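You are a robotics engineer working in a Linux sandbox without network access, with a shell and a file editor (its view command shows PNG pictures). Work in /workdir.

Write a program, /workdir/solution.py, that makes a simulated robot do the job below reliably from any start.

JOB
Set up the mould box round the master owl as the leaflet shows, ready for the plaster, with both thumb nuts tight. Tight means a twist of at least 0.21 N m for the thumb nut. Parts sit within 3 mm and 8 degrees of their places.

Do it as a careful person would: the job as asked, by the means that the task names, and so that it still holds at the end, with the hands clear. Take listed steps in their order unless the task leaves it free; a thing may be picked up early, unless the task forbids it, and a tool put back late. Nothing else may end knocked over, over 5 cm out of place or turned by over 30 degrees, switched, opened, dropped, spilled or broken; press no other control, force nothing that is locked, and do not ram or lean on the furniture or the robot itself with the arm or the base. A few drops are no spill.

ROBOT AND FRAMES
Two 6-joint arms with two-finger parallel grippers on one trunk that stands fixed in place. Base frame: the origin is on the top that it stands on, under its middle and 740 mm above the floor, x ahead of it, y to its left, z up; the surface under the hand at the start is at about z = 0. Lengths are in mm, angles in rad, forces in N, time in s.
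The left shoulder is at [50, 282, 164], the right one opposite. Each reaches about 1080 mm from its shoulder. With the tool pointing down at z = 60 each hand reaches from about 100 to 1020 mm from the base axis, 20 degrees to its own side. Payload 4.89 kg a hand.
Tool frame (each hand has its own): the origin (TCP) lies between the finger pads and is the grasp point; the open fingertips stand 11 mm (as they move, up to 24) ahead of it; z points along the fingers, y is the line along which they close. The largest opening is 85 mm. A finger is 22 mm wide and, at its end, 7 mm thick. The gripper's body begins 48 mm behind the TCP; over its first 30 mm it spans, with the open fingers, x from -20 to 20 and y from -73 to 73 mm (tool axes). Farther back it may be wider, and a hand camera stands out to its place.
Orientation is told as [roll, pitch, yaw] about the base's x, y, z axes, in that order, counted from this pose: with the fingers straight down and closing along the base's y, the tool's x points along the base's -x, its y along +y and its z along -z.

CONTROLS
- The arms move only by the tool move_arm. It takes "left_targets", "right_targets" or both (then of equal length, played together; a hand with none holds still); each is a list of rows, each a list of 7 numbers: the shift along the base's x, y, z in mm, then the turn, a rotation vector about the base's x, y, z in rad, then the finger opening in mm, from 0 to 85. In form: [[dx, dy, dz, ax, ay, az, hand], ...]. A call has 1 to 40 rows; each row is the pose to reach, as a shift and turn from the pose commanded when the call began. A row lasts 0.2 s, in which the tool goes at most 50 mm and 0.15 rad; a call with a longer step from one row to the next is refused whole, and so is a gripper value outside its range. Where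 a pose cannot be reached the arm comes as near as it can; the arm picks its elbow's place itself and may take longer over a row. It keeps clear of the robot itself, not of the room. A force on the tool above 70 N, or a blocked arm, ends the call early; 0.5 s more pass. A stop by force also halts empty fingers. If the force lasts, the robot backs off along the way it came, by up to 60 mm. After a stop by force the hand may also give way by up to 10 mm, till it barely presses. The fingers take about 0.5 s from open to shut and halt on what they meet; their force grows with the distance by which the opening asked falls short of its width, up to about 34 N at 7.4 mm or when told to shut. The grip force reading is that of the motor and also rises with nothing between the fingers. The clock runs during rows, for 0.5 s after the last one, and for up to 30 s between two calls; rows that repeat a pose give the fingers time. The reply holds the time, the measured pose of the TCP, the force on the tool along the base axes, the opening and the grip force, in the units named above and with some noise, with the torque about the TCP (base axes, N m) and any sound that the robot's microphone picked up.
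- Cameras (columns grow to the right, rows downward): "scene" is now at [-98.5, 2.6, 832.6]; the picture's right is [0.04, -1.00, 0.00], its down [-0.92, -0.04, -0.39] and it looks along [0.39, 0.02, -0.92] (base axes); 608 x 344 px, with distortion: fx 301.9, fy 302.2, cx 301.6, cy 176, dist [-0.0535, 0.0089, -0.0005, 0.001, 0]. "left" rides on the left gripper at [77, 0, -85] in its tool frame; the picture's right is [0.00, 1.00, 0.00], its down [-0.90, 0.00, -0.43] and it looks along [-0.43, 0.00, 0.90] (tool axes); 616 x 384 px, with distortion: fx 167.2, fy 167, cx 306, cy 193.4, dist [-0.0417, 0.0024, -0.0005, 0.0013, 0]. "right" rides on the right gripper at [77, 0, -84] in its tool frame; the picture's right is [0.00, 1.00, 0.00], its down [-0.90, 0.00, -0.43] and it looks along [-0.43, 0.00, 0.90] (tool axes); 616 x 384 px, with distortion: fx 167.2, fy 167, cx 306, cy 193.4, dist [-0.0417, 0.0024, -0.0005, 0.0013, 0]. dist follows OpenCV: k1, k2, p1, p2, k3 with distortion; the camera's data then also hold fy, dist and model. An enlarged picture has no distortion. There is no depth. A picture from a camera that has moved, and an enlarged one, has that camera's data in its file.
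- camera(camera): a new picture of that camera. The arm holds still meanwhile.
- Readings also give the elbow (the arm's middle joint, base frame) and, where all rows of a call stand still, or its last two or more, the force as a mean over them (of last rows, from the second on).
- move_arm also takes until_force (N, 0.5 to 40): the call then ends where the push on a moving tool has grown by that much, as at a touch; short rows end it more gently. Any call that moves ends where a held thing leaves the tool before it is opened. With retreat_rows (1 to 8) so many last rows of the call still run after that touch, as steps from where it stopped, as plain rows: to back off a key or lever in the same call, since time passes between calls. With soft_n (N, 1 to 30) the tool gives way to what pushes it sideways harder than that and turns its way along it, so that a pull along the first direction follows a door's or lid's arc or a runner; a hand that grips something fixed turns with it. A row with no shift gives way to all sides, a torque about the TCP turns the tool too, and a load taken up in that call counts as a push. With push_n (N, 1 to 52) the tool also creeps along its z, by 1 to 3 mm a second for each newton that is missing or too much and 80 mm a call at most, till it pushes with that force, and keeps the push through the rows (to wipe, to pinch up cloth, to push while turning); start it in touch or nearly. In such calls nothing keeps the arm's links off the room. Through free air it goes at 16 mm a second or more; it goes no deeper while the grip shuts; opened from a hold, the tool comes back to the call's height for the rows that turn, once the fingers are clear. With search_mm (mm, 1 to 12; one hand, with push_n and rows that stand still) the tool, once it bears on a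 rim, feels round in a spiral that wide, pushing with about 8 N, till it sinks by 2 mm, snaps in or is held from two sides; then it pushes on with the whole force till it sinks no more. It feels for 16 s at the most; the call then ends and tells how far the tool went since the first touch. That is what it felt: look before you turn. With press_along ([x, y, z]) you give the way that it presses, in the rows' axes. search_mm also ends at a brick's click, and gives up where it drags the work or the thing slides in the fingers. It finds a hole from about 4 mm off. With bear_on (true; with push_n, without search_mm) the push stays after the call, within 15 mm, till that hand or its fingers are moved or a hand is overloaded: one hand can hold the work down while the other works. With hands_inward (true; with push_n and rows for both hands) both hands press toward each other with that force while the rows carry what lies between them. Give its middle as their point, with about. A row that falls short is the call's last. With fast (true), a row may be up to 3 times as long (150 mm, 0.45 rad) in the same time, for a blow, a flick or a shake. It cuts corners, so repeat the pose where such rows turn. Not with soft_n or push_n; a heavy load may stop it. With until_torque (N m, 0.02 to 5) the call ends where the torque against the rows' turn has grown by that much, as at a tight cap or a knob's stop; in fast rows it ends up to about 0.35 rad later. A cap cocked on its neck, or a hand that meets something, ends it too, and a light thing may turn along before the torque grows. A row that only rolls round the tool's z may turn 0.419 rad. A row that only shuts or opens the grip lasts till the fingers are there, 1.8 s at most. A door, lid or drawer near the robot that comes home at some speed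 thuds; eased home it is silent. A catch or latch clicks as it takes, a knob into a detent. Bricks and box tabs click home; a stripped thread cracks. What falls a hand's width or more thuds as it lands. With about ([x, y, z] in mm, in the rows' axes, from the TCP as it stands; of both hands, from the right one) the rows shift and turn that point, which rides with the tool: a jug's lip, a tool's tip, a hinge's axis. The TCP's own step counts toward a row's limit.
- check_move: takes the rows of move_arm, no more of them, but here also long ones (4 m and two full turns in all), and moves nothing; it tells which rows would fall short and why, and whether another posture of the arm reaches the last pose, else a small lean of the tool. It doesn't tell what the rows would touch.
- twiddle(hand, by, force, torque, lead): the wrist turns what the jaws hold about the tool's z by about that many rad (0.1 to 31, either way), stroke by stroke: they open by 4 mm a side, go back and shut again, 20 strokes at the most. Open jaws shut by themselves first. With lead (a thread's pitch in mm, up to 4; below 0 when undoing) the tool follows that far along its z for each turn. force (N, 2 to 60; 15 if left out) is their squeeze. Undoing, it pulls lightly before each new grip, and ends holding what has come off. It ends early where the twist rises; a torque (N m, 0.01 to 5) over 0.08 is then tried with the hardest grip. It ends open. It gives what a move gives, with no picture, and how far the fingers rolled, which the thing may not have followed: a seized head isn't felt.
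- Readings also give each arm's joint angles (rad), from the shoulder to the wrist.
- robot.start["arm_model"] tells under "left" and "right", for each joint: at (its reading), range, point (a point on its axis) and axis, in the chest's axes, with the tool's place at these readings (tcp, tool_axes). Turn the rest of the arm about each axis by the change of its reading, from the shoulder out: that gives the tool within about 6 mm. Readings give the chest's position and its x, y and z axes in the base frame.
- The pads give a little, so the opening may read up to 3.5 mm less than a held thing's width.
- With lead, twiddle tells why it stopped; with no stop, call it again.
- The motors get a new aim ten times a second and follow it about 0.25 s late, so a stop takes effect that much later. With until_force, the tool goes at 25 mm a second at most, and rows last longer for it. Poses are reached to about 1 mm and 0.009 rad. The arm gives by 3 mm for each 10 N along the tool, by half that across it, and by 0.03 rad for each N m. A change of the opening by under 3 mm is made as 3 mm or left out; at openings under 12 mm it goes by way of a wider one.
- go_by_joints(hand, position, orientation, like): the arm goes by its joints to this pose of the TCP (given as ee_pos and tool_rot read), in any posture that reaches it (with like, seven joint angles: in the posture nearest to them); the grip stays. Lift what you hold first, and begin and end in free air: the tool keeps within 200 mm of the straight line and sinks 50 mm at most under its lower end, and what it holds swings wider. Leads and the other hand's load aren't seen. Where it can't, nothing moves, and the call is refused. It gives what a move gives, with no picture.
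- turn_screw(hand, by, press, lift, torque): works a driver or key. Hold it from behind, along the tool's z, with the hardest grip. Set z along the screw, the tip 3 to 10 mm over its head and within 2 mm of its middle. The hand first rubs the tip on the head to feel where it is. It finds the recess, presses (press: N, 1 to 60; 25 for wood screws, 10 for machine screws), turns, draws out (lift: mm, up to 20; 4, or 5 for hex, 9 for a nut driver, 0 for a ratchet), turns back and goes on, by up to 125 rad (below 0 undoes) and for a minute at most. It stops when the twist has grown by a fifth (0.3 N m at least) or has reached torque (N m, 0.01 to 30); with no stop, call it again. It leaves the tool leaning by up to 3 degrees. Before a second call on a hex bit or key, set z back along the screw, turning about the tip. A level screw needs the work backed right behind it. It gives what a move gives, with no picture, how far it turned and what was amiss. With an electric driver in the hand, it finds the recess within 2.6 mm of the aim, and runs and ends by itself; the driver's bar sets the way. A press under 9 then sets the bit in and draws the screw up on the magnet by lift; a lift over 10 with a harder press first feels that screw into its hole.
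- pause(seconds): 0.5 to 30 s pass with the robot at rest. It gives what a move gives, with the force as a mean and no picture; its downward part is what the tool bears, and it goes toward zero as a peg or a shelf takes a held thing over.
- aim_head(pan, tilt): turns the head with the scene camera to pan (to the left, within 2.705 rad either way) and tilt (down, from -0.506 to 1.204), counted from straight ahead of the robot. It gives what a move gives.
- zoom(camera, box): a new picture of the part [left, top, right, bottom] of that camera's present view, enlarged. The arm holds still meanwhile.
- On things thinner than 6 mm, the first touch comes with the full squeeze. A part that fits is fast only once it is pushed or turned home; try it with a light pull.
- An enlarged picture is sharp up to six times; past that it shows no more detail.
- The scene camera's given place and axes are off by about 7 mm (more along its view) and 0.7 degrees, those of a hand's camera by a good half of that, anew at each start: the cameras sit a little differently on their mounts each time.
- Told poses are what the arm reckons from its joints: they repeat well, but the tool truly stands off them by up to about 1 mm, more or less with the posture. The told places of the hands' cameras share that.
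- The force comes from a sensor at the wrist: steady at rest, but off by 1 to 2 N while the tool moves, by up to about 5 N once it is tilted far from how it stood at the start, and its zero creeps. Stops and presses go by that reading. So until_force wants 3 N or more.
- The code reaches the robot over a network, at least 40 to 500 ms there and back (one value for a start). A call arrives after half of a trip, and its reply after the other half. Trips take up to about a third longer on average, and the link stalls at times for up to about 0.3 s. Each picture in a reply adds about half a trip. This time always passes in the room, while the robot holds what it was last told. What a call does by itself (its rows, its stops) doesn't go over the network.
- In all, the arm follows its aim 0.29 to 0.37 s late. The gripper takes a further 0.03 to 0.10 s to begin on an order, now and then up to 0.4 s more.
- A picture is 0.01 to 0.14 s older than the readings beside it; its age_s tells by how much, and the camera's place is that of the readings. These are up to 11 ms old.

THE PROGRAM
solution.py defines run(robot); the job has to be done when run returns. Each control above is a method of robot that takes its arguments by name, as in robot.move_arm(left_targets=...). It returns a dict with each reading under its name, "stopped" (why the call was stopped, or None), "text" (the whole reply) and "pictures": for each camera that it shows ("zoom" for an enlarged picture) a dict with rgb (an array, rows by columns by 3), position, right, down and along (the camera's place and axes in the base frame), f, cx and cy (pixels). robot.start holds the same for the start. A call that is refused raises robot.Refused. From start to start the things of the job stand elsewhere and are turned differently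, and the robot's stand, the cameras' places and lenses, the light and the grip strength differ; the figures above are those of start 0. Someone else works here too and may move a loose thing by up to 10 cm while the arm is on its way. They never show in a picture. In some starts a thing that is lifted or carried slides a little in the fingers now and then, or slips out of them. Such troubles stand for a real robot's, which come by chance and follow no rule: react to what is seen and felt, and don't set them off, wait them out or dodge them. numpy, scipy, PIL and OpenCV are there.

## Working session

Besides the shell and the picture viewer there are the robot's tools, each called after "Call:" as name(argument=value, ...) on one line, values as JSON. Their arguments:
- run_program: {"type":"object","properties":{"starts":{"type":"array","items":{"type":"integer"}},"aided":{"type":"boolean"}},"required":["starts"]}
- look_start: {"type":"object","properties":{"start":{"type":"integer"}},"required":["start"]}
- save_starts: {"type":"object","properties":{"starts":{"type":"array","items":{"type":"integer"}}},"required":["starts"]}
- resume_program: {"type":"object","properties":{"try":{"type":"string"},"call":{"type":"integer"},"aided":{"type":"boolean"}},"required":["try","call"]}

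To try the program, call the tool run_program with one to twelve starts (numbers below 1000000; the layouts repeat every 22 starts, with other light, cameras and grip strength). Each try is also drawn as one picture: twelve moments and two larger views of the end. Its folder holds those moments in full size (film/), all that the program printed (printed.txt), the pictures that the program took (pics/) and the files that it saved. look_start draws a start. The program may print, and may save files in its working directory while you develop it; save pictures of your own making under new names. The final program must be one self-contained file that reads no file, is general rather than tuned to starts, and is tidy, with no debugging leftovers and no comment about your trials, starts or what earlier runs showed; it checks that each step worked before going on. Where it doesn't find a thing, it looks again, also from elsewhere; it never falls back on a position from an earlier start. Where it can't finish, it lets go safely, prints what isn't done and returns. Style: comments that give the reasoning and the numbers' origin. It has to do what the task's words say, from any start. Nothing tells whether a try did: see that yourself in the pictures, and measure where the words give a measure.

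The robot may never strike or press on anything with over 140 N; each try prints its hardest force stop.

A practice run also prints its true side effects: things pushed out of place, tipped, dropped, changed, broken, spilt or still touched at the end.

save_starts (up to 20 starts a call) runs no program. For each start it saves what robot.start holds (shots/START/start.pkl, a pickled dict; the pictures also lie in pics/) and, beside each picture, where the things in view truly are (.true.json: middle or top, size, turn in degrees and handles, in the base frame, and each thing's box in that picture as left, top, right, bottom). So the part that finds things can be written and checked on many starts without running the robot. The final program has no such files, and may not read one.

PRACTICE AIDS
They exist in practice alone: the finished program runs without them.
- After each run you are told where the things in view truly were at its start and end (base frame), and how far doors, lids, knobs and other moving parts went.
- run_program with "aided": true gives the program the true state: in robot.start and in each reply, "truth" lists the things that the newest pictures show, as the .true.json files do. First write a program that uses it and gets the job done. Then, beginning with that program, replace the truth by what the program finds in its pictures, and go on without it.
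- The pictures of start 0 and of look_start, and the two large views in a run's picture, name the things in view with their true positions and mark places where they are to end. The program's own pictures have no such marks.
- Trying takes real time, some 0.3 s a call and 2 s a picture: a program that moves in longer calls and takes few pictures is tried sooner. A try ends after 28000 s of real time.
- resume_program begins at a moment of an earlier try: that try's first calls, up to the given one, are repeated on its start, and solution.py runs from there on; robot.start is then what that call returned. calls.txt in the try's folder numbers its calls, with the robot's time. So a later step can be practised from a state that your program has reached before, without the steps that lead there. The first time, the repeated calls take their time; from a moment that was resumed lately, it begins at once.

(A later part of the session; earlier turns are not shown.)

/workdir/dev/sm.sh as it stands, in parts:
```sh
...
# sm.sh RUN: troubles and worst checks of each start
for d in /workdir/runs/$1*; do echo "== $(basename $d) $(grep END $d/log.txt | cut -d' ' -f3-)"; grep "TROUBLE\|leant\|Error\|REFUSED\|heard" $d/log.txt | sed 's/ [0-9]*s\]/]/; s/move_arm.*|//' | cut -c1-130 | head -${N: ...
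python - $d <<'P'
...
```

View /tmp/a.png

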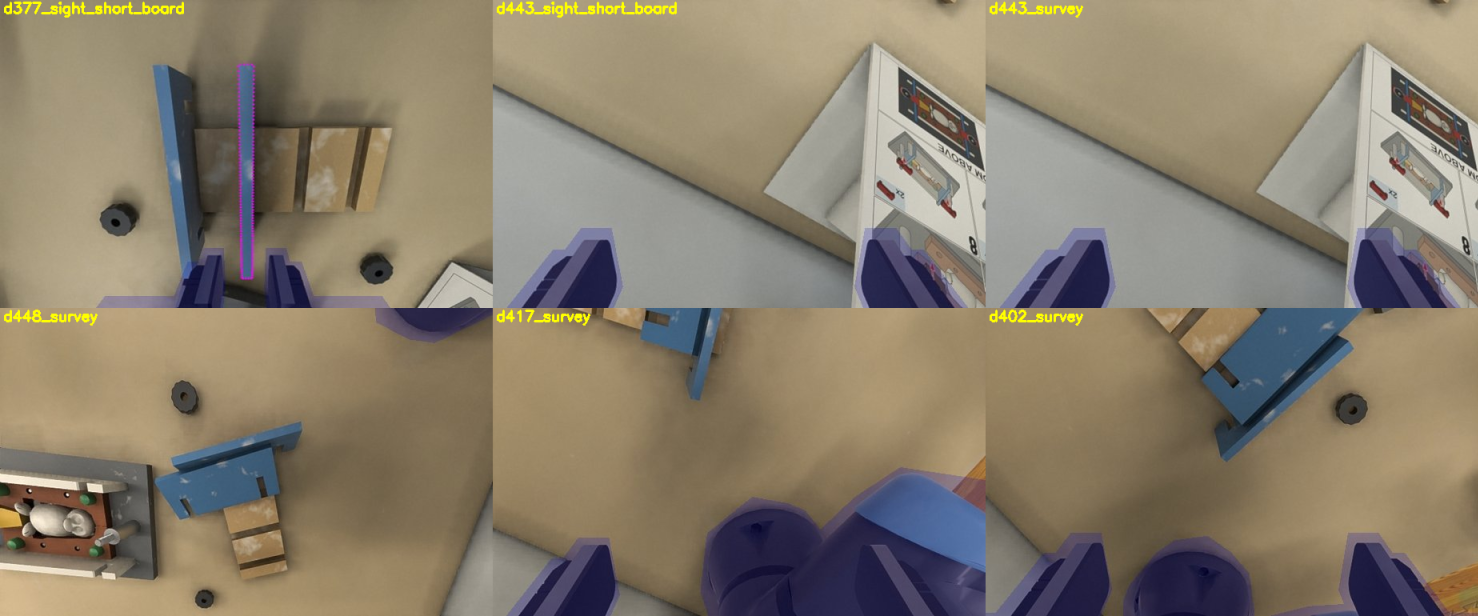

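```bash
cd /workdir/runs; for d in 01[0-9]_* 02[0-9]_*; do [ -f $d/log.txt ] && echo "$d $(grep -c CHECK\  $d/log.txt) $(grep -B1 'slipped out' $d/log.txt | grep -v '^--' | sed 's/move_arm//; s/F \[.*\] w/w/' | cut -c1-90 | head -4 | tr '\n' '|')"; done | cut -c1-330
```

```text
010_start0 9 [97 134s]       {} z 103.70 w 4.4 | stopped in row 3 (right hand): the held thing left the|[97 134s] TROUBLE the owl slipped out of the hand|
011_start0 0 
012_start0 0 
013_start0 0 
014_start3 14 
015_start1 14 [403 765s]       {} z 118.20 w 0.0 | stops so far: 1, the hardest at 80 N / stopped in row|[403 765s] TROUBLE the thumb nut slipped out of the hand|
015_start2 15 [388 808s]       {} z 195.90 w 0.0 | stopped in row 5 (right hand): the held thing left th|[388 808s] TROUBLE the thumb nut slipped out of the hand|
015_start4 13 
015_start5 15 
016_start5 0 
017_start5 0 
018_start6 1 
018_start7 14 
018_start8 16 
018_start9 16 
020_start10 16 
020_start11 16 
020_start6 16 
020_start7 15 
021_start22 16 
021_start23 16 
021_start24 16 
021_start25 16 [266 416s]       {} z 148.80 w 0.0 | stopped in row 5 (left hand): the held thing left the|[266 416s] TROUBLE the long board slipped out of the hand|
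021_start26 16 
021_start27 5 
021_start30 7 
021_start7 3 [148 191s]       {} z 111.70 w 0.0 | stopped in row 5 (right hand): the held thing left th|[148 191s] TROUBLE the plug slipped out of the hand|
022_start27 4 [77 79s] DROP 0 clay half|[79 82s] TROUBLE the clay half slipped out of the hand|[113 128s]       {} z 97.50 w 27.6 | heard: thud|[114 129s] TROUBLE the clay half slipped out of the hand|
022_start30 3 [80 120s]       {} z 97.90 w 27.7 | heard: thud|[81 121s] TROUBLE the clay half slipped out of the hand|[128 202s] DROP 1 clay half|[130 206s] TROUBLE the clay half slipped out of the hand|
023_start27 2 [75 76s] DROP 0 clay half|[77 78s] TROUBLE the clay half slipped out of the hand|[125 136s] DROP 1 clay half|[127 138s] TROUBLE the clay half slipped out of the hand|
023_start30 2 [82 124s]       {} z 97.40 w 27.7 | heard: thud|[83 125s] TROUBLE the clay half slipped out of the hand|[126 200s] DROP 1 clay half|[128 203s] TROUBLE the clay half slipped out of the hand|
024_start27 14 [226 276s] DROP 3 plug|[228 278s] TROUBLE the plug slipped out of the hand|[323 422s] DROP 4 stud|[325 424s] TROUBLE the stud slipped out of the hand|
025_start30 4 [80 119s] DROP 0 clay half|[82 122s] TROUBLE the clay half slipped out of the hand|[118 180s] DROP 1 clay half|[120 183s] TROUBLE the clay half slipped out of the hand|
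025_start7 8 [69 90s] DROP 0 clay half|[71 93s] TROUBLE the clay half slipped out of the hand|[107 148s] DROP 1 clay half|[109 151s] TROUBLE the clay half slipped out of the hand|
026_start23 16 
026_start27 16 
026_start28 10 [382 500s]       {} z 141.40 w 0.0 | stopped in row 5 (right hand): the held thing left th|[382 500s] TROUBLE the short board slipped out of the hand|
026_start30 16 
026_start31 16 
026_start32 16 
026_start33 16 [141 257s]       {} z 102.40 w 7.2 | stopped in row 5 (left hand): the held thing left the|[141 257s] TROUBLE the owl slipped out of the hand|
026_start7 16 
```

```bash
cd /workdir/dev; cat f_parts.py e_find.py
```

```text
# ----------------------------------------------------------------------------
# The things of the job, how each is held, and where the leaflet puts it.
# ----------------------------------------------------------------------------

def resting(shape, down):
    """The pose in which a shape lies on the table with this direction of its own pointing down."""
    T = pose(turn=unit(np.cross(down, -UP) + (1e-6, 0, 0)) * np.arccos(-down[2]))
    return shifted(T, -apply(T, shape.cloud)[:, 2].min() * UP)


def settled(T):
    """What is let go on the table within half a radian of upright falls upright."""
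    return levelled(T) if tilt_of(T) < 0.5 else T


class Kind:
    """period: the turn after which the thing looks the same.
    mark: the part of the shape that has its colour, if not all.
    in_view: the share of it that can be seen against the table.
    grips: (x, y, height, width, the axis along which the fingers close). With a level axis the height
        is the least one of the fingertips in the seat; otherwise it is that of the middle between them.
    lean: how far the hand may lean when it seats the thing.
    entry: how far above its seat the thing first meets what guides it.
    drop: how far above its seat it has to be let go.
    sides: its own directions that may point down after a fall or on the way back, the more upright first."""

    def __init__(self, name, shape, colour=None, period=2 * PI, turns=None, mark=None, in_view=1.0,
                 grips=(), lean=0.0, entry=0.0, drop=0.0, sides=()):
        self.name, self.shape, self.colour, self.period = name, shape, colour, period
        self.turns, self.mark, self.in_view = turns or (0, period), mark or shape, in_view
        self.grips, self.lean, self.entry, self.drop = grips, lean, entry, drop
        self.stages = [np.eye(4)] + [resting(shape, unit(np.array(down, float))) for down in sides]
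        self.rests = [T for T in self.stages if np.allclose(settled(T), T)]
        self.alike = [flat(0, 0, yaw) for yaw in np.arange(0, 2 * PI - 1e-6, period)]
        _, spread = np.unique(np.round(shape.points / 20), axis=0, return_index=True)
        self.balls = np.c_[shape.points[spread], np.full(len(spread), 3.0)]

    def like(self, T, other):
        """Of the poses that look the same as T, the one nearest to `other`."""
        yaw = yaw_of(inv(T) @ other)
        return T @ flat(0, 0, yaw if self.period == ROUND else self.period * np.round(yaw / self.period))


ROUND = PI / 6                  # a turned part is tried in twelve turns
PITCH = 1.25                    # the screws are M8
X, Y, Z = np.eye(3)
CLAYS = [Kind("clay half", clay_shape(s), "clay", lean=0.55, entry=14, sides=[s * Y, Z],
              grips=[(0, s * 33.6, 3, 23, Y), (-27, s * 32.6, 3, 25, Y), (49.7, s * 12.5, 3, 38.4, X),
                     (0, s * 33.6, 8, CLAY_HEIGHT, Z)])
         for s in (1, -1)]
# The fingertips have to stay above the clay, so the owl falls the last few millimetres.
# On its side it is too long to be held by its ends; held aslant, it can be rolled to within 25 degrees of its back.
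OWL = Kind("owl", owl_shape(), "white", entry=16, drop=6.5, sides=[(0, 0.42, -0.9), (0, -0.42, -0.9), Y, -Y],
           grips=[(9, 0, 10, 39.2, Y)] + [(9, 0, 14.5, 39, 0.54 * s * Y + 0.8417 * Z) for s in (1, -1)])
# The plug is the same upside down, so one of its slanting sides stands for both.
PLUG = Kind("plug", plug_shape(), "yellow", entry=16, sides=[(-6.8, 36.6, 0), X, -X],
            grips=[(-4, 0, 17.5, 25.4, Y), (0, 0, 17.5, 36.6, X), (0, 0, 13, 26, Z)])
STUD = Kind("stud", stud_shape(), "green", ROUND, entry=10.2, sides=[X, Z],
            grips=[(0, 0, 11.7, 14.8, Y), (0, 0, 11.4, 22.8, Z)])
LONG_BOARD = Kind("long board", board_shape(190, 70, NOTCH_X, True), "white", PI, lean=0.55, entry=24,
                  grips=[(x, 0, 48, 8, Y) for x in (0, 35)])
# Gripped in its middle, a short board would put a finger too near the post.
SHORT_BOARD = Kind("short board", board_shape(140, 62, GROOVE_Y, False), "blue", PI, lean=0.55, entry=62,
                   grips=[(26, 0, 40, 8, Y)])
CLAW = Kind("claw", claw_shape(), "red", lean=0.27, entry=SCREW_TOP - BOX_TOP + 6, sides=[Y, -Y, X, -X, Z],
            grips=[(3, 0, 7.5, 24, Y), (0, 0, 7.5, 54, X)])
# A nut slides down its screw until the thread takes it, six turns above the claw.
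NUT = Kind("thumb nut", nut_shape(), "black", ROUND, entry=SCREW_TOP - 95, drop=6 * PITCH,
           sides=[(6.4, 0, -5.5), X, Z], grips=[(0, 0, 6.5, 29.1, Y), (0, 0, 8.7, 17.4, Z)])

BASE = Kind("base", base_shape(), "grey")
BLOCK = Kind("stud block", Shape([brick((-85, 85), (-18, 18), (0, 16))], step=3.0), "wood", PI)
RACK = Kind("rack", Shape([brick((-35, 35), (-90, 90), (0, 18))], step=3.0), "wood", PI)
RACK_SLOTS = [flat(0, y, 0, 6) for y in (69, 23, -23, -69)]     # the long boards, then the short ones
# The leaflet faces the robot, and only its lower part is seen against the table.
LEAFLET = Kind("leaflet", leaflet_shape(), "not table", turns=(-2.4, -0.7), in_view=0.7, mark=Shape(
    [np.array([(x, y, z) for x in (-210, 210) for y, z in ((0, 3), (114, 190), (5, 3))])], step=9.0))


class Thing:
    """T is its pose, or None while that is not known; seat is where it belongs on the base.
    A board in the rack and a part in its seat ride on that `host`, at the pose `berth`."""

    def __init__(self, kind, seat=None):
        self.kind, self.seat = kind, seat
        self.T = self.last_place = self.host = self.berth = None

    @property
    def done(self):
        return self.host is not None and self.host.kind is BASE


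def loaded(host, riders):
    """The kind of thing that the base or the rack makes with what rides on it.
    The white boards are too like the table, so the rack is found by the blue ones."""
    shape = joined((host.kind.shape, np.eye(4)), *((part.kind.shape, part.berth) for part in riders), step=3.0)
    blue = [(part.kind.shape, part.berth) for part in riders if part.kind is SHORT_BOARD]
    if host.kind is RACK and blue:
        return Kind("rack", shape, "blue", mark=joined(*blue, step=6.0))
    return Kind(host.kind.name, shape, "not table")


def parts_in_order():
    """The parts in the order of the leaflet's steps, with their seats as its top view shows."""
    # The clay halves are aimed 0.15 mm outward, within their pins' play, so as to pass each other.
    seats = [(kind, flat(0, 0.15 * side, 0, PLATE_TOP)) for kind, side in zip(CLAYS, (1, -1))]
    seats += [(OWL, flat(-12, 0, 0, PLATE_TOP)), (PLUG, flat(50.3, 0, 0, PLATE_TOP))]
    seats += [(STUD, flat(x, side * y, 0, PLATE_TOP + CLAY_HEIGHT - STUD.entry))
              for side in (1, -1) for x, y in STUD_HOLES]
    seats += [(LONG_BOARD, flat(0, y, 0, GROOVE_FLOOR)) for y in (GROOVE_Y, -GROOVE_Y)]
    seats += [(SHORT_BOARD, flat(x, 0, PI / 2, PLATE_TOP)) for x in (NOTCH_X, -NOTCH_X)]
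    seats += [(CLAW, flat(0, 0, yaw) @ flat(POST_X - CLAW_HOLE_X, 0, 0, BOX_TOP - 6)) for yaw in (0, PI)]
    seats += [(NUT, flat(x, 0, 0, BOX_TOP + 11)) for x in (POST_X, -POST_X)]
    return [Thing(kind, seat) for kind, seat in seats]

# ----------------------------------------------------------------------------
# Finding things: blobs of a thing's colour, matched by outline, confirmed by edges.
# ----------------------------------------------------------------------------

class Colours:
    """A view's colours as log(R/G) and log(G/B), counted from the table's own, which
    cancels the camera's cast; and its brightness over that of the table nearby."""

    def __init__(self, view, free):
        log = np.log(view.smooth + 4)
        tint = -np.diff(log, axis=2)
        sample, centre = tint[::3, ::3][free[::3, ::3]], np.array([0.09, 0.22])     # beige
        for radius in (0.18, 0.1, 0.06):
            near = sample[np.linalg.norm(sample - centre, axis=1) < radius]
            centre = np.median(near, axis=0) if len(near) > 200 else centre
        self.red, self.yellow = np.moveaxis(tint - centre, 2, 0)
        self.table = np.hypot(self.red, self.yellow) < 0.09
        weight = (self.table & free)[::8, ::8].astype(np.float32) + 1e-4
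        blur = 8 * max(view.pixels_per_mm(view.on_level(view.size / 2, 0)), 1)      # 64 mm, wider than a shadow
        level = cv2.GaussianBlur(weight * log[::8, ::8, 1], (0, 0), blur) / cv2.GaussianBlur(weight, (0, 0), blur)
        self.light = np.exp(log[..., 1] - cv2.resize(level, tuple(view.size)))
        self.grey = (np.abs(self.red + 0.1) < 0.17) & (self.yellow < -0.07) & (self.yellow > -0.42)


# Each limit lies midway between the colour clusters that the things form.
COLOUR = {
    "green": lambda c: (c.red < -0.28) & (c.yellow > -0.1),
    "yellow": lambda c: (c.yellow > 0.33) & (c.red < 0.45 * c.yellow),
    "clay": lambda c: (c.red > 0.2) & (c.yellow > 0.17 * c.red) & (c.yellow < 1.3 * c.red),
    "red": lambda c: (c.red > 0.27) & (c.yellow < 0.25 * c.red),
    "blue": lambda c: (c.red + c.yellow < -0.36) & (c.yellow < -0.1),
    "wood": lambda c: (c.red > 0.03) & (c.red < 0.25) & (c.yellow > 0.07) & (c.yellow < 0.4),
    "white": lambda c: c.grey & (c.light > 0.62),
    "black": lambda c: (c.red < 0.08) & (c.red > -0.3) & (c.yellow < 0) & (c.light < 0.55 + 0.2 * c.grey),
    "grey": lambda c: c.grey & (c.yellow < -0.11),
    "not table": lambda c: ~c.table,
}


def slide(shape, poses, view, votes, way, size):
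    """Slides the shape's outline in each pose over the view, by up to `way` pixels, at a scale
    that makes its radius `size` pixels. A pixel votes 1 if it has the thing's colour, -1 if not
    and 0 if it is hidden. The poses share their middle. Returns (merit, best pose) for each."""
    middle = apply(poses[0], shape.middle)
    pixel, shrink = view.project(middle), size / (shape.radius * view.pixels_per_mm(middle))
    edge = int(1.5 * size)
    half = np.round(np.multiply(way, shrink)).astype(int) + edge
    window = cv2.warpAffine(votes, np.c_[np.eye(2) * shrink, half - pixel * shrink], tuple(2 * half + 1))
    matches = []
    for T in poses:
        clouds = [(view.project(apply(T, piece)) - pixel) * shrink + edge for piece in shape.pieces]
        body = fill(clouds, (2 * edge + 1,) * 2)
        stencil = (1.4 * body - 0.4 * grown(body, size / 10)).astype(np.float32)
        _, most, _, corner = cv2.minMaxLoc(cv2.matchTemplate(window, stencil, cv2.TM_CCORR))
        end = view.on_level(pixel + (np.add(corner, edge) - half) / shrink, middle[2])
        matches.append((most / max(body.sum(), 1), shifted(T, end - middle)))
    return matches


def turned(T, about, yaws):
    """The pose turned about the upright through one of its own points."""
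    x, y, _ = apply(T, about)
    return [flat(x, y, yaw) @ flat(-x, -y) @ T for yaw in yaws]


def guesses(kind, rest, view, votes, blob):
    """The likeliest poses for a blob: the best two that face different ways, or four of a tipped thing."""
    shape, (left, top, width, height) = kind.mark, blob
    middle = apply(rest, shape.middle)
    start = view.on_level((left + width / 2, top + height / 2), middle[2])
    radius = shape.radius * view.pixels_per_mm(start)
    step = PI / 24                          # moves the rim by 3 of the 22 pixels in the radius
    turns, ways = (kind.turns, 2) if abs(rest[2, 2]) > 0.99 else ((0, 2 * PI), 4)
    poses = turned(shifted(rest, start - middle), shape.middle, np.arange(*turns, step))
    matches = sorted(slide(shape, poses, view, votes, (width / 2 + radius / 2, height / 2 + radius / 2), 22),
                     key=lambda match: -match[0])
    best = []
    for _, T in matches:
        if len(best) < ways and all(angle(T, other) > PI / ways for other in best):
            best.append(T)
    fine = np.linspace(-step, step, 9)
    return [max(slide(shape, turned(T, shape.middle, fine), view, votes, (radius / 4,) * 2, 55),
                key=lambda match: match[0])[1] for T in best]


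def quality_of(kind, T, edges, view, coloured, free):
    """0 unless enough of the thing is in view, has its colour, stands out from what is
    round it and shows its edges; 1 if all that is wholly so."""
    shown = min(view.at(free, apply(T, kind.mark.points)).mean() / kind.in_view, 1)
    if shown < 0.4 or edges < 0.45:
        return 0.0
    body = view.outline([apply(T, piece) for piece in kind.mark.pieces])
    rim = grown(body, 4 * view.pixels_per_mm(T[:3, 3])) & ~body
    cover, spill = ((coloured & free & area).sum() / max((free & area).sum(), 1) for area in (body, rim))
    return (cover > 0.55 and spill < 0.45) * shown * (cover - spill + 2 * edges) / 3


LEVEL = (1e-3, 1e-5, 1e-5)      # doubt about the height and tilt of a thing that rests on the table


def spot(kinds, most, view, colours, free, others, tipped=False, level=LEVEL):
    """Up to `most` things of these kinds, which share a colour, in the `free` pixels of a view,
    as (quality, kind, pose), the best first. Their pixels are taken out of `free`.
    With `tipped`, they may lie otherwise than upright."""
    coloured = COLOUR[kinds[0].colour](colours)
    found, count = [], -1
    while count < len(found) < most:        # things that touch form one blob, so look again
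        count, trials = len(found), []
        votes = cv2.blur(np.where(free, np.where(coloured, 1, -1), 0).astype(np.float32), (3, 3))
        for *blob, area in cv2.connectedComponentsWithStats((votes > 0.3).astype(np.uint8))[2][1:]:
            scale = view.pixels_per_mm(view.on_level(np.add(blob[:2], np.divide(blob[2:], 2)), 0))
            if area < 0.12 * (kinds[0].mark.radius * scale) ** 2:
                continue
            for kind, rest in [(kind, rest) for kind in kinds for rest in kind.rests[:None if tipped else 1]]:
                reach = 1.5 + 0.03 * kind.shape.radius
                for guess in guesses(kind, rest, view, votes, blob):
                    T, edges = fit(kind.shape, guess, view, (reach, reach, *level, 0.1), reach, others)
                    trials.append((quality_of(kind, T, edges, view, coloured, free), edges, kind, T))
        for quality, edges, kind, T in sorted(trials, key=lambda trial: -trial[0]):
            if quality > 0.5 and len(found) < most and quality_of(kind, T, edges, view, coloured, free) > 0.8 * quality:
                found.append((quality, kind, T))
                body = view.outline([apply(T, piece) for piece in kind.shape.pieces])
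                free &= ~grown(body, 2 * view.pixels_per_mm(T[:3, 3]))
    return found
```

```bash
cd /workdir/dev; cat a_geom.py b_arm.py
```

```text
import contextlib
import itertools
from collections import namedtuple

import cv2
import numpy as np
from scipy.optimize import least_squares
from scipy.spatial import ConvexHull
from scipy.spatial.transform import Rotation

# ----------------------------------------------------------------------------
# Poses: 4 x 4 matrices, mm and rad.
# ----------------------------------------------------------------------------

PI = np.pi
UP = np.array([0.0, 0.0, 1.0])
TOOL_DOWN = np.diag([-1.0, 1.0, -1.0, 1.0])     # the tool's axes at roll = pitch = yaw = 0


def pose(shift=(0, 0, 0), turn=(0, 0, 0)):
    T = np.eye(4)
    T[:3, :3] = cv2.Rodrigues(np.array(turn, float))[0]
    T[:3, 3] = shift
    return T


def flat(x, y, yaw=0.0, z=0.0):
    return pose((x, y, z), (0, 0, yaw))


def inv(T):
    out = np.eye(4)
    out[:3, :3] = T[:3, :3].T
    out[:3, 3] = -T[:3, :3].T @ T[:3, 3]
    return out


def apply(T, points):
    return np.asarray(points, float) @ T[:3, :3].T + T[:3, 3]


def shifted(T, by):
    return pose(by) @ T


def turn_of(T):
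    return Rotation.from_matrix(T[:3, :3]).as_rotvec()


def yaw_of(T):
    return np.arctan2(T[1, 0], T[0, 0])


def tilt_of(T):
    return np.arccos(np.clip(T[2, 2], -1, 1))


def levelled(T):
    return flat(T[0, 3], T[1, 3], yaw_of(T))


def distance(A, B):
    return np.linalg.norm(A[:3, 3] - B[:3, 3])


def angle(A, B):
    return np.linalg.norm(turn_of(inv(A) @ B))


def blend(A, B, share):
    """The pose that lies this share of the straight way from A to B."""
    T = A @ pose(turn=share * turn_of(inv(A) @ B))
    T[:3, 3] = A[:3, 3] + share * (B[:3, 3] - A[:3, 3])
    return T


def unit(v):
    return v / np.maximum(np.linalg.norm(v, axis=-1, keepdims=True), 1e-9)


def box(x, y, z, round_=False):
    """A box from its ranges along the three axes, as (pose of its middle, half sizes, round).
    A round one stands for the upright cylinder in it."""
    ranges = np.array([x, y, z], float)
    return pose(ranges.mean(1)), np.abs(ranges[:, 1] - ranges[:, 0]) / 2, round_


def moved(T, boxes):
    return [(T @ frame, half, round_) for frame, half, round_ in boxes]


CUBE = np.array(list(itertools.product((-1.0, 1.0), repeat=3)))
CAN = np.array([(np.cos(t), np.sin(t), z) for t in np.arange(16) * PI / 8 for z in (-1, 1)])


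def corners(frame, half, round_):
    return apply(frame, (CAN if round_ else CUBE) * half)


class Boxes:
    """A set of boxes to keep clear of."""

    FAR = 60.0      # no margin that is asked for is as wide as this

    def __init__(self, boxes):
        frames = np.array([frame for frame, _, _ in boxes]).reshape(-1, 4, 4)
        self.half = np.array([half for _, half, _ in boxes]).reshape(-1, 3)
        self.round = np.array([round_ for _, _, round_ in boxes], bool)
        self.axes, self.middle = frames[:, :3, :3], frames[:, :3, 3]
        self.extent = np.einsum("bij,bj->bi", np.abs(self.axes), self.half)

    def gap(self, balls):
        """For each row of balls (x, y, z, radius), its least distance to a box; below zero inside one."""
        points, radii = balls[..., :3], balls[..., 3]
        reach = self.extent + self.FAR + radii.max()
        near = ((points.min((0, 1)) < self.middle + reach) & (points.max((0, 1)) > self.middle - reach)).all(1)
        least = np.full(len(balls), self.FAR)
        for i in np.nonzero(near)[0]:
            local = np.abs((points - self.middle[i]) @ self.axes[i])
            x, y, z = np.moveaxis(local - self.half[i], -1, 0)
            across = np.hypot(local[..., 0], local[..., 1]) - self.half[i, 0] if self.round[i] else beyond(x, y)
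            least = np.minimum(least, (beyond(across, z) - radii).min(1))
        return least


def beyond(a, b):
    """The distance from a corner's inside, for a point that lies a and b beyond its two faces."""
    return np.where((a > 0) & (b > 0), np.hypot(a, b), np.maximum(a, b))

# ----------------------------------------------------------------------------
# The arms' kinematics and bodies.
# The link lengths are read off robot.start["arm_model"]; the left arm is the
# mirror image of the right one. Joints: pan, shoulder, elbow, three at the wrist.
# ----------------------------------------------------------------------------

SIDE = {"left": -1.0, "right": 1.0}
ARM_FOOT = np.array([60.0, -420.0, 164.0])      # the right arm's pan axis at shoulder height
UPPER_ARM, FOREARM, WRIST, WRIST_TO_TCP = 425.0, 392.0, 100.0, 242.0
OFFSET = 134.0                                  # the tool's plane lies this far beside the pan axis
# The told joint ranges, each less 0.05 to 0.1 rad. The elbow and the fifth joint
# also stay away from stretched, where rows of tool poses would be ambiguous.
JOINT_LOW = np.array([-2.88, -1.55, 0.30, -1.05, 0.45, -2.98])
JOINT_HIGH = np.array([2.88, 1.85, 2.81, 4.65, 2.69, 2.98])


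def links(hand, q):
    """Axes and joint places for rows of joint angles, as of the right arm."""
    pan, lift, elbow, w1, w2, w3 = np.atleast_2d(q).T[:, :, None]
    ahead = np.hstack([np.cos(pan), np.sin(pan), 0 * pan])
    side = np.hstack([-np.sin(pan), np.cos(pan), 0 * pan])
    upper = np.sin(lift) * ahead + np.cos(lift) * UP
    fore = np.sin(lift + elbow) * ahead + np.cos(lift + elbow) * UP
    axis = np.cos(lift + elbow - w1) * ahead - np.sin(lift + elbow - w1) * UP
    z = np.sin(w2) * np.cross(side, axis) + np.cos(w2) * side
    x = -np.cos(w3) * axis - np.sin(w3) * np.cross(z, axis)
    knee = ARM_FOOT + UPPER_ARM * upper
    wrist = knee + FOREARM * fore
    centre = wrist + OFFSET * side + WRIST * axis
    flip = np.array([1, SIDE[hand], 1])
    parts = dict(side=side, upper=upper, fore=fore, axis=axis, x=x, z=z, knee=knee,
                 wrist=wrist, centre=centre, foot=ARM_FOOT + 0 * knee)
    return {name: value * flip for name, value in parts.items()}


def tool_poses(hand, q):
    k = links(hand, q)
    T = np.tile(np.eye(4), (len(k["z"]), 1, 1))
    T[:, :3, 0], T[:, :3, 1], T[:, :3, 2] = k["x"], np.cross(k["z"], k["x"]), k["z"]
    T[:, :3, 3] = k["centre"] + WRIST_TO_TCP * k["z"]
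    return T


def joints_for(hand, poses):
    """Joint angles for tool poses, elbow up; NaN where a pose is out of reach."""
    T = np.asarray(poses).reshape(-1, 4, 4)
    flip = np.array([1, SIDE[hand], 1])
    x, z = T[:, :3, 0] * flip, T[:, :3, 2] * flip
    centre = T[:, :3, 3] * flip - WRIST_TO_TCP * z - ARM_FOOT
    with np.errstate(invalid="ignore"):
        pan = (np.arctan2(centre[:, 1], centre[:, 0])
               - np.arcsin(OFFSET / np.hypot(centre[:, 0], centre[:, 1])))
        ahead = np.stack([np.cos(pan), np.sin(pan), 0 * pan], 1)
        side = np.cross(UP, ahead)
        axis = unit(np.cross(z, side))
        wrist = centre - WRIST * axis
        out, high = (wrist * ahead).sum(1), wrist[:, 2]
        elbow = np.arccos((out ** 2 + high ** 2 - UPPER_ARM ** 2 - FOREARM ** 2)
                          / (2 * UPPER_ARM * FOREARM))
        lift = np.arctan2(out, high) - np.arctan2(FOREARM * np.sin(elbow),
                                                  UPPER_ARM + FOREARM * np.cos(elbow))
        w1 = lift + elbow - np.arctan2(-axis[:, 2], (axis * ahead).sum(1))
        w2 = np.arccos((z * side).sum(1))
        w3 = np.arctan2((np.cross(x, axis) * z).sum(1), -(axis * x).sum(1))
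        q = np.stack([pan, lift, elbow, w1, w2, w3], 1)
        q[~((q >= JOINT_LOW) & (q <= JOINT_HIGH)).all(1)] = np.nan
    return q


def capsules(hand, q):
    """The arm's links as (name, one end, other end, radius), sized like a UR5e's."""
    k = links(hand, q)
    side, foot, knee, wrist, centre, z = (k[n] for n in ("side", "foot", "knee", "wrist", "centre", "z"))
    return [
        ("foot", foot - 160 * UP, foot - 130 * UP, 75),
        ("column", foot - 100 * UP, foot + 20 * UP, 60),
        ("shoulder", foot + 38 * side, foot + 158 * side, 60),
        ("upper", foot + 138 * side, foot + 138 * side + 400 * k["upper"], 52),
        ("elbow", knee + 27 * side, knee + 147 * side, 58),
        ("fore", knee + 7 * side, wrist + 7 * side, 40),
        ("wrist1", wrist - 13 * side, wrist + 127 * side, 41),
        ("wrist2", centre - 110 * k["axis"], centre + 10 * k["axis"], 41),
        ("wrist3", centre - 20 * z, centre + 112 * z, 41),
    ]


def stout(links_):
    """The links as the room meets them: the forearm is as thick as its elbow housing and overshoots
    both its joints by 22 mm; the others get 6 mm for their caps."""
    return [(name, a - 22 * unit(b - a), b + 22 * unit(b - a), 58) if name == "fore" else (name, a, b, radius + 6)
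            for name, a, b, radius in links_]


def tip_reach(opening):
    """How far the fingertips stand ahead of the TCP. They swing on 57 mm links; this
    gives the told 11 mm when open and 24 mm when shut, and agrees with touching the table."""
    return np.sqrt(57.15 ** 2 - (opening / 2 - 5.1) ** 2) - 32.3


def hand_boxes(opening):
    """The gripper without its camera, in the tool frame, from the told sizes and from pictures of it."""
    half, tip = opening / 2, tip_reach(opening)
    boxes = [box((-15, 15), (-38, 38), (-105, -48)),
             box((-38, 38), (-38, 38), (-135, -103)),
             box((-55, -30), (-18, 18), (-122, -82))]
    for s in (-1, 1):
        boxes += [box((-11, 11), (s * half, s * (half + 7.5)), (tip - 38, tip)),
                  box((-7, 7), (s * half, s * (half + 14.5)), (tip - 42, tip - 6)),
                  box((-17, 17), (s * (half + 2), s * (half + 34)), (tip - 66, tip - 42)),
                  box((-19, 19), (s * max(half - 14, 5), s * (62 + opening / 7.7)), (tip - 104, tip - 62))]
    return boxes


def hand_balls(opening):
    """The gripper as balls (x, y, z, radius) in the tool frame, for planning."""
    half, tip = opening / 2, tip_reach(opening)
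    balls = [(0, 0, -66, 20), (0, 0, -90, 26), (0, 0, -122, 40), (-41, 0, -102, 25), (82, 0, -100, 21),
             (52, 0, -114, 12)]
    knuckle = np.array([half + 27.5, tip - 52])
    driver = np.array([61 + opening / 21, -67 - opening / 3.9])
    for s in (-1, 1):
        balls += [(x, s * (half + 3.75), tip - z, 4.2) for x in (-7.2, 0, 7.2) for z in (4, 11, 19, 28)]
        balls += [(0, s * (half + 8), tip - z, 7.5) for z in (13, 23, 33)]
        balls += [(x, s * (half + 11), tip - 46, 9) for x in (-10, 10)]
        balls += [(0, s * 27, -92, 19), (0, s * (half / 2 + 10), tip / 2 - 65, 19)]
        for share in (0, 0.33, 0.67, 1):
            y, z = knuckle + share * (driver - knuckle)
            balls += [(x, s * y, z, 9) for x in (-7, 7)]
    return np.array(balls)


def link_balls(links_):
    """Capsules as rows of balls, at most a radius apart."""
    return np.stack([np.c_[a + share * (b - a), np.full(len(a), radius)] for _, a, b, radius in links_
                     for share in np.linspace(0, 1, int(np.linalg.norm(b[0] - a[0]) / radius) + 2)], 1)


def carried(tools, balls):
    """Balls that ride with the tool, one row of them for each tool pose."""
    points = balls[:, :3] @ tools[:, :3, :3].transpose(0, 2, 1) + tools[:, None, :3, 3]
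    return np.concatenate([points, np.broadcast_to(balls[:, 3:], (*points.shape[:2], 1))], 2)


def link_gap(balls, links_):
    """For each row of balls, its least distance to these capsules."""
    least = np.inf
    for _, a, b, radius in links_:
        offset, axis = balls[..., :3] - a[:, None], (b - a)[:, None]
        share = np.clip((offset * axis).sum(2) / (axis * axis).sum(2), 0, 1)
        gaps = np.linalg.norm(offset - share[..., None] * axis, axis=2) - radius - balls[..., 3]
        least = np.minimum(least, gaps.min(1))
    return least


# The scene camera's mast, from pictures of it: a round foot, a plate and a leaning pole.
MAST = [box((-46, 46), (-46, 46), (0, 45), True), box((-80, 65), (-22, 22), (45, 115))] + moved(
    pose((-9, 0, 110), (0, -0.172, 0)), [box((-20, 20), (-20, 20), z, True) for z in ((0, 330), (330, 780))])
BALL = unit(np.array([v for v in itertools.product((-1.0, 0.0, 1.0), repeat=3) if any(v)])) * 1.1


def robot_pieces(joints, openings, eye, slack):
    """Convex pieces that cover the robot as seen from `eye`. They are grown by 0.8 mm and by
    `slack` times their distance, for the camera's error. Links round the eye itself are left out."""
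    def grow(point):
        return 0.8 + slack * np.linalg.norm(point - eye)

    boxes, pieces = MAST[:-1], []           # the pole's top is above or behind every camera's view
    for hand, q in joints.items():
        boxes += moved(tool_poses(hand, q)[0], hand_boxes(openings[hand]))
        for _, a, b, radius in capsules(hand, q):
            if min(np.linalg.norm(a - eye), np.linalg.norm(b - eye)) > 130:
                pieces.append(np.vstack([end + BALL * (radius + grow(end)) for end in (a, b)]))
    return pieces + [corners(frame, half + grow(frame[:3, 3]), round_) for frame, half, round_ in boxes]
```

```bash
cd /workdir/dev; cat c_shapes.py d_view.py; cat y_drop.py drop.sh
```

```text
# ----------------------------------------------------------------------------
# Shapes: unions of convex pieces, plus lines that lie in their faces.
# ----------------------------------------------------------------------------

def ring(x, y, z, a, b=None, start=0.0, end=2 * PI, n=25):
    t = np.linspace(start, end, n)
    return np.c_[x + a * np.cos(t), y + (b or a) * np.sin(t), np.full(n, z)]


def lathe(profile, x=0.0):
    """A convex turned piece from (radius, height) pairs."""
    return np.vstack([ring(x, 0, z, r, n=33)[:-1] for r, z in profile])


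def prism(outline, z0, z1):
    return np.array([(x, y, z) for x, y in outline for z in (z0, z1)], float)


def brick(x, y, z):
    return corners(*box(x, y, z))


def egg(middle, radii, bluntness=2.0, roll=0.0):
    """An ellipsoid round the x axis; a bluntness over 2 makes its flanks straighter."""
    t = np.linspace(-PI / 2, PI / 2, 15)
    along = np.sign(t) * np.abs(np.sin(t)) ** (2 / bluntness)
    across = np.abs(np.cos(t)) ** (2 / bluntness)
    round_x = np.linspace(0, 2 * PI, 24, endpoint=False)
    points = np.array([(a, r * np.cos(w), r * np.sin(w)) for a, r in zip(along, across) for w in round_x])
    return apply(pose(middle, (roll, 0, 0)), np.unique(points.round(5), axis=0) * radii)


class Shape:
    """Holds points along all edges that a picture may show, `step` mm apart.
    A line is (points, normal of the face that it lies in)."""

    def __init__(self, pieces, lines=(), step=1.5, rounded=False):
        hulls = [ConvexHull(piece) for piece in pieces]
        self.pieces = [hull.points[hull.vertices] for hull in hulls]
        self.planes = [np.unique(hull.equations.round(5), axis=0) for hull in hulls]
        self.cloud = np.vstack(self.pieces)
        self.middle = (self.cloud.min(0) + self.cloud.max(0)) / 2
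        self.radius = np.linalg.norm(self.cloud - self.middle, axis=1).max()
        self.boxes = [self._box_round(piece) for piece in self.pieces]
        samples = [self._hull_edges(hull, i, step) for i, hull in enumerate(hulls)]
        for points, normal in lines:
            normals = np.tile(normal, (len(points) - 1, 1))
            samples.append(self._along(points[:-1], points[1:], normals, normals, step))
        self.points, self.ways, self.left, self.right = np.split(np.vstack(samples), 4, axis=1)
        # Facets under 25 degrees apart stand for a round face, which shows only its outline.
        bend = (self.left * self.right).sum(1)
        self.sharp = ((bend < np.cos(np.radians(25))) | (bend > 1 - 1e-9)) & (not rounded)

    @staticmethod
    def _box_round(piece):
        low, high = piece.min(0), piece.max(0)
        radii = np.linalg.norm((piece - (low + high) / 2)[:, :2], axis=1)
        return box(*zip(low, high), round_=radii.max() < 0.51 * (high - low)[:2].min())

    @staticmethod
    def _along(a, b, left, right, step):
        count = np.maximum(np.round(np.linalg.norm(b - a, axis=1) / step), 1).astype(int)
        edge = np.repeat(np.arange(len(a)), count)
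        share = np.concatenate([(np.arange(n) + 0.5) / n for n in count])[:, None]
        return np.hstack([a[edge] + share * (b - a)[edge], unit(b - a)[edge], left[edge], right[edge]])

    def _hull_edges(self, hull, index, step):
        face, k = np.nonzero(hull.neighbors > np.arange(len(hull.simplices))[:, None])
        left, right = hull.equations[face, :3], hull.equations[hull.neighbors[face, k], :3]
        a, b = (hull.points[hull.simplices[face, (k + i) % 3]] for i in (1, 2))
        bent = (left * right).sum(1) < 1 - 1e-5
        samples = self._along(a[bent], b[bent], left[bent], right[bent], step)
        for i, planes in enumerate(self.planes):       # seams between pieces do not show
            if i != index:
                samples = samples[(samples[:, :3] @ planes[:, :3].T + planes[:, 3]).max(1) > 0.05]
        return samples

    def gap(self, balls):
        """The least distance of balls (x, y, z, radius) from the shape's faces."""
        return min(((balls[:, :3] @ planes[:, :3].T + planes[:, 3]).max(1) - balls[:, 3]).min()
                   for planes in self.planes)

    def hides(self, points, eye, grow):
        """Which points lie behind this shape grown by so many mm; all in the shape's frame."""
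        hidden = np.zeros(len(points), bool)
        for planes in self.planes:
            start = points @ planes[:, :3].T + planes[:, 3] - grow
            fall = start - (planes[:, :3] @ eye + planes[:, 3] - grow)
            cross = start / np.where(np.abs(fall) < 1e-9, 1e-9, fall)
            enter = np.where(fall >= 0, cross, 0).max(1)
            leave = np.where(fall < 0, cross, 1).min(1)
            hidden |= np.maximum(enter, 0) < np.minimum(leave, 1)
        return hidden

    def edges_seen_from(self, eye):
        sight = unit(eye - self.points)
        left, right = (sight * self.left).sum(1), (sight * self.right).sum(1)
        outline = (left > 0) != (right > 0)
        seen = np.nonzero(outline | (self.sharp & (np.minimum(left, right) > 0.05)))[0]
        seen = seen[~self.hides(self.points[seen], eye, -0.2)]
        return self.points[seen], self.ways[seen]


# All sizes below were measured in enlarged hand-camera pictures of the parts.
# A part's origin lies under its middle, with x along its length.

PLATE_TOP, GROOVE_FLOOR, BOX_TOP, SCREW_TOP = 22.0, 14.0, 84.0, 113.6
CLAY_HEIGHT = 16.0
POST_X, GROOVE_Y, NOTCH_X, NOTCH_DEPTH = 98.0, 50.0, 74.0, 31.0
SLOT = 4.35                     # half the width of the grooves and notches; boards are 8 thick
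STUD_HOLES = ((-54.0, 33.0), (50.0, 33.0))
CLAW_HOLE_X = 9.0


def base_shape():
    """The painted owl's head points to -x, which tells the base's two ends apart."""
    pieces = [brick((-120, 120), (-78, 78), (2, PLATE_TOP))]
    lines = [ring(-38.5, 0, PLATE_TOP, 16.2, 18.15, 0.7, 2 * PI - 0.7)]
    for s in (-1, 1):
        pieces += [lathe([(9, PLATE_TOP), (9, BOX_TOP)], s * POST_X),
                   lathe([(4, BOX_TOP), (4, SCREW_TOP - 1), (3, SCREW_TOP)], s * POST_X)]
        groove = np.array([(1, 1), (-1, 1), (-1, -1), (1, -1), (1, 1)]) * (95.5, SLOT) + (0, s * GROOVE_Y)
        lines += [np.c_[groove, np.full(5, PLATE_TOP)],
                  ring(-1.4, 0, PLATE_TOP, 28.05, 20.55, s * 0.7, s * 2.5, 13),
                  ring(26, s * 12.55, PLATE_TOP, 5, 10.25, -s * 1.2, s * 2.8, 13)]
    return Shape(pieces, [(line, UP) for line in lines], step=3.0)


def clay_shape(side):
    """The half that lies at +y (side 1) or -y. Its origin is that of the whole bed.
    The outline is cut into convex slices where its inner edge turns inward."""
    inner = [[(-69, 0.3), (-55.3, 0.3), (-51.8, 13)], [(-51.8, 13), (-44, 19.2)], [(-44, 19.2), (-27, 20), (-13, 21.6)],
             [(-13, 21.6), (12.2, 22.6), (18.2, 25.6)], [(18.2, 25.6), (30.4, 25.6)],
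             [(30.4, 25.6), (30.9, 8.9), (69, 16)]]
    flip = np.array([1, side, 1])
    pieces = [prism(edge + [(edge[-1][0], 45.1), (edge[0][0], 45.1)], 0, CLAY_HEIGHT) * flip for edge in inner]
    lines = [(ring(x, y, CLAY_HEIGHT, 4.8) * flip, UP) for x, y in STUD_HOLES]
    lines += [(ring(x, 34, z, 3.4) * flip, way) for x in (-25, 20) for z, way in ((CLAY_HEIGHT, UP), (0, -UP))]
    return Shape(pieces, lines, step=2.0)


def board_shape(length, height, notch_at, notches_up):
    """A board with two notches whose mouths flare. Its outline is given as (x, depth from the notched edge)."""
    end, inner, outer = length / 2, notch_at - SLOT, notch_at + SLOT
    outlines = [[(x, depth) for x in (-end, end) for depth in (NOTCH_DEPTH, height)],
                [(s * x, depth) for s in (-1, 1) for x, depth in ((inner, NOTCH_DEPTH), (inner, 2), (inner - 1.5, 0))]]
    tooth = [(outer, NOTCH_DEPTH), (outer, 2), (outer + 1.5, 0), (end, 0), (end, NOTCH_DEPTH)]
    outlines += [[(s * x, depth) for x, depth in tooth] for s in (-1, 1)]
    return Shape([np.array([(x, y, height - depth if notches_up else depth) for x, depth in outline for y in (-4.1, 4.1)])
                  for outline in outlines], step=2.0)


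def owl_shape():
    """It lies on its flat back: head at -x, body, beak and two feet."""
    eggs = [egg((-25.5, 0, 15.3), (15.3, 17.5, 16.3)), egg((10, 0, 14.5), (25.5, 20.2, 19), 2.3),
            egg((-19.6, 0, 29.5), (3.8, 8.4, 9.5))]
    eggs += [egg((37.7, s * 12.4, 24), (5.2, 6.2, 11), roll=-s * 0.68) for s in (-1, 1)]
    return Shape([np.maximum(points, (-np.inf, -np.inf, 0)) for points in eggs], step=3.0, rounded=True)


def plug_shape():
    return Shape([prism([(-18.3, -8), (18.3, -14.8), (18.3, 14.8), (-18.3, 8)], 0, 26)])


def stud_shape():
    return Shape([lathe([(3.3, 0), (4.4, 1.9), (4.4, 10.2)]),
                  lathe([(7.4, 10.2), (7.2, 18.8), (5.5, 22.8)])], step=1.0)


def claw_shape():
    """A bar on two feet; the toe that hooks over the short board is at -x."""
    return Shape([brick((-26.9, 26.9), (-11.9, 11.9), (6, 17))]
                 + [brick((s * 20.1, s * 26.9), (-11.9, 11.9), (0, 6)) for s in (-1, 1)],
                 [(ring(CLAW_HOLE_X, 0, 17, 4.8), UP), (ring(CLAW_HOLE_X, 0, 6, 4.8), -UP)])


def nut_shape():
    """A chamfered knob with twelve lobes, on a boss. Every other lobe belongs to one convex piece."""
    turns = np.arange(12)[:, None] * PI / 6 + np.linspace(0, PI / 6, 7)
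    lobes = (14.5 - 0.5 * np.cos(12 * turns))[..., None] * np.dstack([np.cos(turns), np.sin(turns)])
    halves = [np.vstack(lobes[i::2]) for i in (0, 1)]
    return Shape([lathe([(9, 0), (9, 5.3)])]
                 + [np.vstack([prism(half, 6.4, 16.3), prism(0.94 * half, 5.3, 17.4)]) for half in halves],
                 [(ring(0, 0, 17.4, 4.3, n=49), UP), (ring(0, 0, 0, 4.3, n=49), -UP)])


def leaflet_shape():
    """A panel on a prop, leaning back by 31 degrees; its origin is the middle of its foot."""
    shape = Shape([np.array([(x, y, z) for x in (-210, 210) for y, z in ((0, 3), (160, 265), (193, 3))])], step=5.0)
    shape.boxes = moved(pose(turn=(-np.radians(31), 0, 0)), [box((-210, 210), (0, 160), (0, 310))])
    return shape


def joined(*placed, step):
    return Shape([apply(T, piece) for shape, T in placed for piece in shape.pieces], step=step)

# ----------------------------------------------------------------------------
# Pictures, and fitting a shape's edges to them.
# ----------------------------------------------------------------------------

def camera_pose(picture):
    T = np.eye(4)
    T[:3, :3] = Rotation.from_matrix(np.c_[picture["right"], picture["down"], picture["along"]]).as_matrix()
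    T[:3, 3] = picture["position"]
    return T


def fill(clouds, size):
    canvas = np.zeros((size[1], size[0]), np.uint8)
    for pixels in clouds:
        cv2.fillConvexPoly(canvas, cv2.convexHull((np.clip(pixels, -3e4, 3e4) * 8).astype(np.int32)), 1, shift=3)
    return canvas


def grown(mask, pixels):
    width = 2 * int(round(pixels)) + 1
    return cv2.dilate(mask.astype(np.uint8), cv2.getStructuringElement(cv2.MORPH_ELLIPSE, (width, width))) > 0


class View:
    """A picture without distortion, with its camera's pose."""

    def __init__(self, rgb, T, f, centre):
        # The told centre counts from the picture's corner; pixel indices count from a pixel's middle.
        self.rgb, self.T, self.f, self.centre = rgb, T, f, np.array(centre) - 0.5
        self.size = np.array(rgb.shape[1::-1])
        self.smooth = cv2.GaussianBlur(rgb.astype(np.float32), (0, 0), 0.7)
        # Most pixels lie on plain faces, so the median step between them is the grain.
        grain = np.median(np.linalg.norm(self.smooth[::3, 2:] - self.smooth[::3, :-2], axis=2))
        self.faintest_edge = max(5.0, 2.2 * grain)
        self.blocked = np.zeros(rgb.shape[:2], bool)    # where the robot itself is in the picture

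    @property
    def eye(self):
        return self.T[:3, 3]

    def project(self, points):
        c = apply(inv(self.T), points)
        return c[..., :2] / np.maximum(c[..., 2:], 1.0) * self.f + self.centre

    def on_level(self, pixels, z):
        """Where the sight lines of these pixels meet the height z (far off if they do not)."""
        flat_rays = (np.asarray(pixels, float) - self.centre) / self.f
        rays = np.concatenate([flat_rays, np.ones_like(flat_rays[..., :1])], -1) @ self.T[:3, :3].T
        return self.eye + rays * (z - self.eye[2]) / np.minimum(rays[..., 2:], -1e-3)

    def pixels_per_mm(self, point):
        return self.f / max(apply(inv(self.T), point)[2], 1.0)

    def inside(self, pixels, border=0.0):
        return ((pixels > border) & (pixels < self.size - 1 - border)).all(-1)

    def at(self, mask, points):
        """The mask's value where these points appear; False outside the picture."""
        pixels = self.project(points)
        column, row = np.clip(pixels.round().astype(int), 0, self.size - 1).T
        return mask[row, column] & self.inside(pixels, 3)

    def outline(self, pieces):
        """The mask of the pixels that these convex pieces cover."""
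        clouds = []
        for piece in pieces:
            depth = apply(inv(self.T), piece)[:, 2:] - 10       # what is nearer than 10 mm is cut off
            ahead = depth[:, 0] > 0
            a, b = depth[ahead, None], depth[~ahead]
            cuts = (piece[~ahead] * a - piece[ahead, None] * b) / (a - b)
            if ahead.any():
                clouds.append(self.project(np.vstack([piece[ahead], cuts.reshape(-1, 3)])))
        return fill(clouds, self.size) > 0

    def edges_near(self, pixels, along, reach):
        """For each pixel, the offset across `along` to the likeliest edge within reach."""
        across = np.c_[-along[:, 1], along[:, 0]]
        steps = np.arange(-int(reach) - 2, int(reach) + 3)
        grid = pixels[:, None] + steps[:, None] * across[:, None]
        strips = [(grid + k * along[:, None]).astype(np.float32) for k in (-1.5, 0, 1.5)]
        colour = sum(cv2.remap(self.smooth, s[..., 0], s[..., 1], cv2.INTER_LINEAR,
                               borderMode=cv2.BORDER_REPLICATE) for s in strips) / 3
        rise = np.linalg.norm(colour[:, 2:] - colour[:, :-2], axis=2)
        before, here, after, steps = rise[:, :-2], rise[:, 1:-1], rise[:, 2:], steps[2:-2]
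        peak = (here >= before) & (here >= after) & (here > self.faintest_edge)
        # The square root keeps a glaring edge from outbidding a fair one that is nearer.
        merit = peak * np.sqrt(here) * np.exp(-(steps / reach) ** 2)
        at = np.arange(len(pixels)), merit.argmax(1)
        bend = np.minimum(before[at] - 2 * here[at] + after[at], -1e-6)
        offset = steps[at[1]] + np.clip(0.5 * (before[at] - after[at]) / bend, -0.5, 0.5)
        return across, offset, peak[at]


def visible_edges(shape, T, view, others):
    """The shape's edge points that this view can show; `others` are (shape, pose) in the way."""
    points, ways = shape.edges_seen_from(apply(inv(T), view.eye))
    world = apply(T, points)
    # Edges at the table drown in their own shadow.
    keep = view.at(~view.blocked, world) & (world[:, 2] > 2.5)
    for other, at in others:
        index = np.nonzero(keep)[0]
        keep[index] = ~other.hides(apply(inv(at), world[index]), apply(inv(at), view.eye), 0.8)
    return points[keep], ways[keep]


def edge_offsets(points, ways, T, view, reach):
    pixels = view.project(apply(T, points))
    along = unit(view.project(apply(T, points + 0.2 * ways)) - pixels)
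    return (pixels, *view.edges_near(pixels, along, reach))


def fit(shape, guess, view, doubt, reach, others=(), pivot=None):
    """Moves a shape from `guess` until its edges lie on those in the view.
    doubt: how far the guess may be off in the six ways of the frame `pivot` (mm, rad).
    reach: how far to look for edges at first (mm).
    Returns the pose and the share of its visible edges that the picture bears out."""
    middle = apply(guess, shape.middle)
    pivot = pose(middle) if pivot is None else pivot
    scale = view.pixels_per_mm(middle)
    firmness = np.diag(1 / np.array(doubt, float) ** 2)
    change, T = np.zeros(6), guess
    for i, pixels_off in enumerate(np.geomspace(max(reach * scale, 3), 2.5, 7)):
        if i % 3 == 0:
            points, ways = visible_edges(shape, T, view, others)
        if len(points) < 20:
            return T, 0.0
        pixels, across, offset, found = edge_offsets(points, ways, T, view, pixels_off)
        target = (pixels * across).sum(1) + offset
        # Neighbouring points err alike: all together count as 30 measurements good to 0.15 mm.
        trust = 30 / len(points) / max(0.15 * scale, 0.4) ** 2
        for _ in range(3):
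            world = apply(T, points)
            c = apply(inv(view.T), world)
            miss = target - (view.project(world) * across).sum(1)
            slope = np.c_[across, -(across * c[:, :2]).sum(1) / c[:, 2]] * view.f / c[:, 2:]
            slope = slope @ view.T[:3, :3].T @ pivot[:3, :3]
            J = np.c_[slope, np.cross(apply(inv(pivot), world), slope)]
            weight = trust * found / (1 + (miss / max(pixels_off / 3.5, 0.7)) ** 2)
            change += np.linalg.solve(J.T * weight @ J + firmness, J.T @ (weight * miss) - firmness @ change)
            T = pivot @ pose(change[:3], change[3:]) @ inv(pivot) @ guess
    # The shapes are true to about 0.4 mm, and an edge is placed to about a pixel.
    near = max(1.2, 0.4 * scale)
    _, across, offset, found = edge_offsets(points, ways, T, view, near + 1)
    # Both main directions count alike, or a board's long edges would outvote its ends.
    weights = (across @ np.linalg.eigh(across.T @ across)[1]) ** 2
    return T, float(np.mean((found & (np.abs(offset) < near)) @ weights / (weights.sum(0) + 1e-9)))


def best_fit(shape, guesses, view, doubt, reach, others=(), pivot=None):
    """Tries the guesses, the likeliest first, until one fits beyond doubt. A later one has to fit clearly better."""
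    best = guesses[0], 0.0
    for guess in guesses:
        T, edges = fit(shape, guess, view, doubt, reach, others, pivot)
        best = (T, edges) if edges > best[1] + 0.06 else best
        if best[1] > 0.85:
            break
    return best

# ---- development only: lets each part fall once ----
DROP = dict(tilt=TILT, parts=PARTS, done=set())
_back_off = Job.back_off
def back_off(self, arm, way=None):
    part = arm.held; n = part and self.parts.index(part)
    if part and n in DROP['parts'] and n not in DROP['done']:
        DROP['done'].add(n); rng = np.random.default_rng(int(abs(part.T[0, 3])) + n)
        goal = shifted(arm.tool, -55 * arm.tool[:3, 2]); self.line(arm, goal, step=20)
        if DROP['tilt']:
            tilt = DROP['tilt'] * (0.15 if n in (8, 9, 10, 11) else 1); a = rng.uniform(0, 7)
            goal = goal @ pose(turn=tilt * np.array([np.cos(a), np.sin(a), 0])); self.line(arm, goal)
        log('DROP', n, part.kind.name)
        self.robot.move_arm(**{arm.hand + '_targets': [[0, 0, 10, 0, 0, 0, arm.gripped + 4], [0, 0, 15, 0, 0, 0, arm.gripped + 4], [0, 0, 15, 0, 0, 0, arm.gripped + 4]]})
        self.set_fingers(arm, 0)
    _back_off(self, arm, way)
Job.back_off = back_off
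#!/bin/bash
# drop.sh TILT PARTS
cd /workdir/dev; sed "s/TILT/$1/; s/PARTS/$2/" y_drop.py > /tmp/y.py; ./build.sh z_debug.py /tmp/y.py
```

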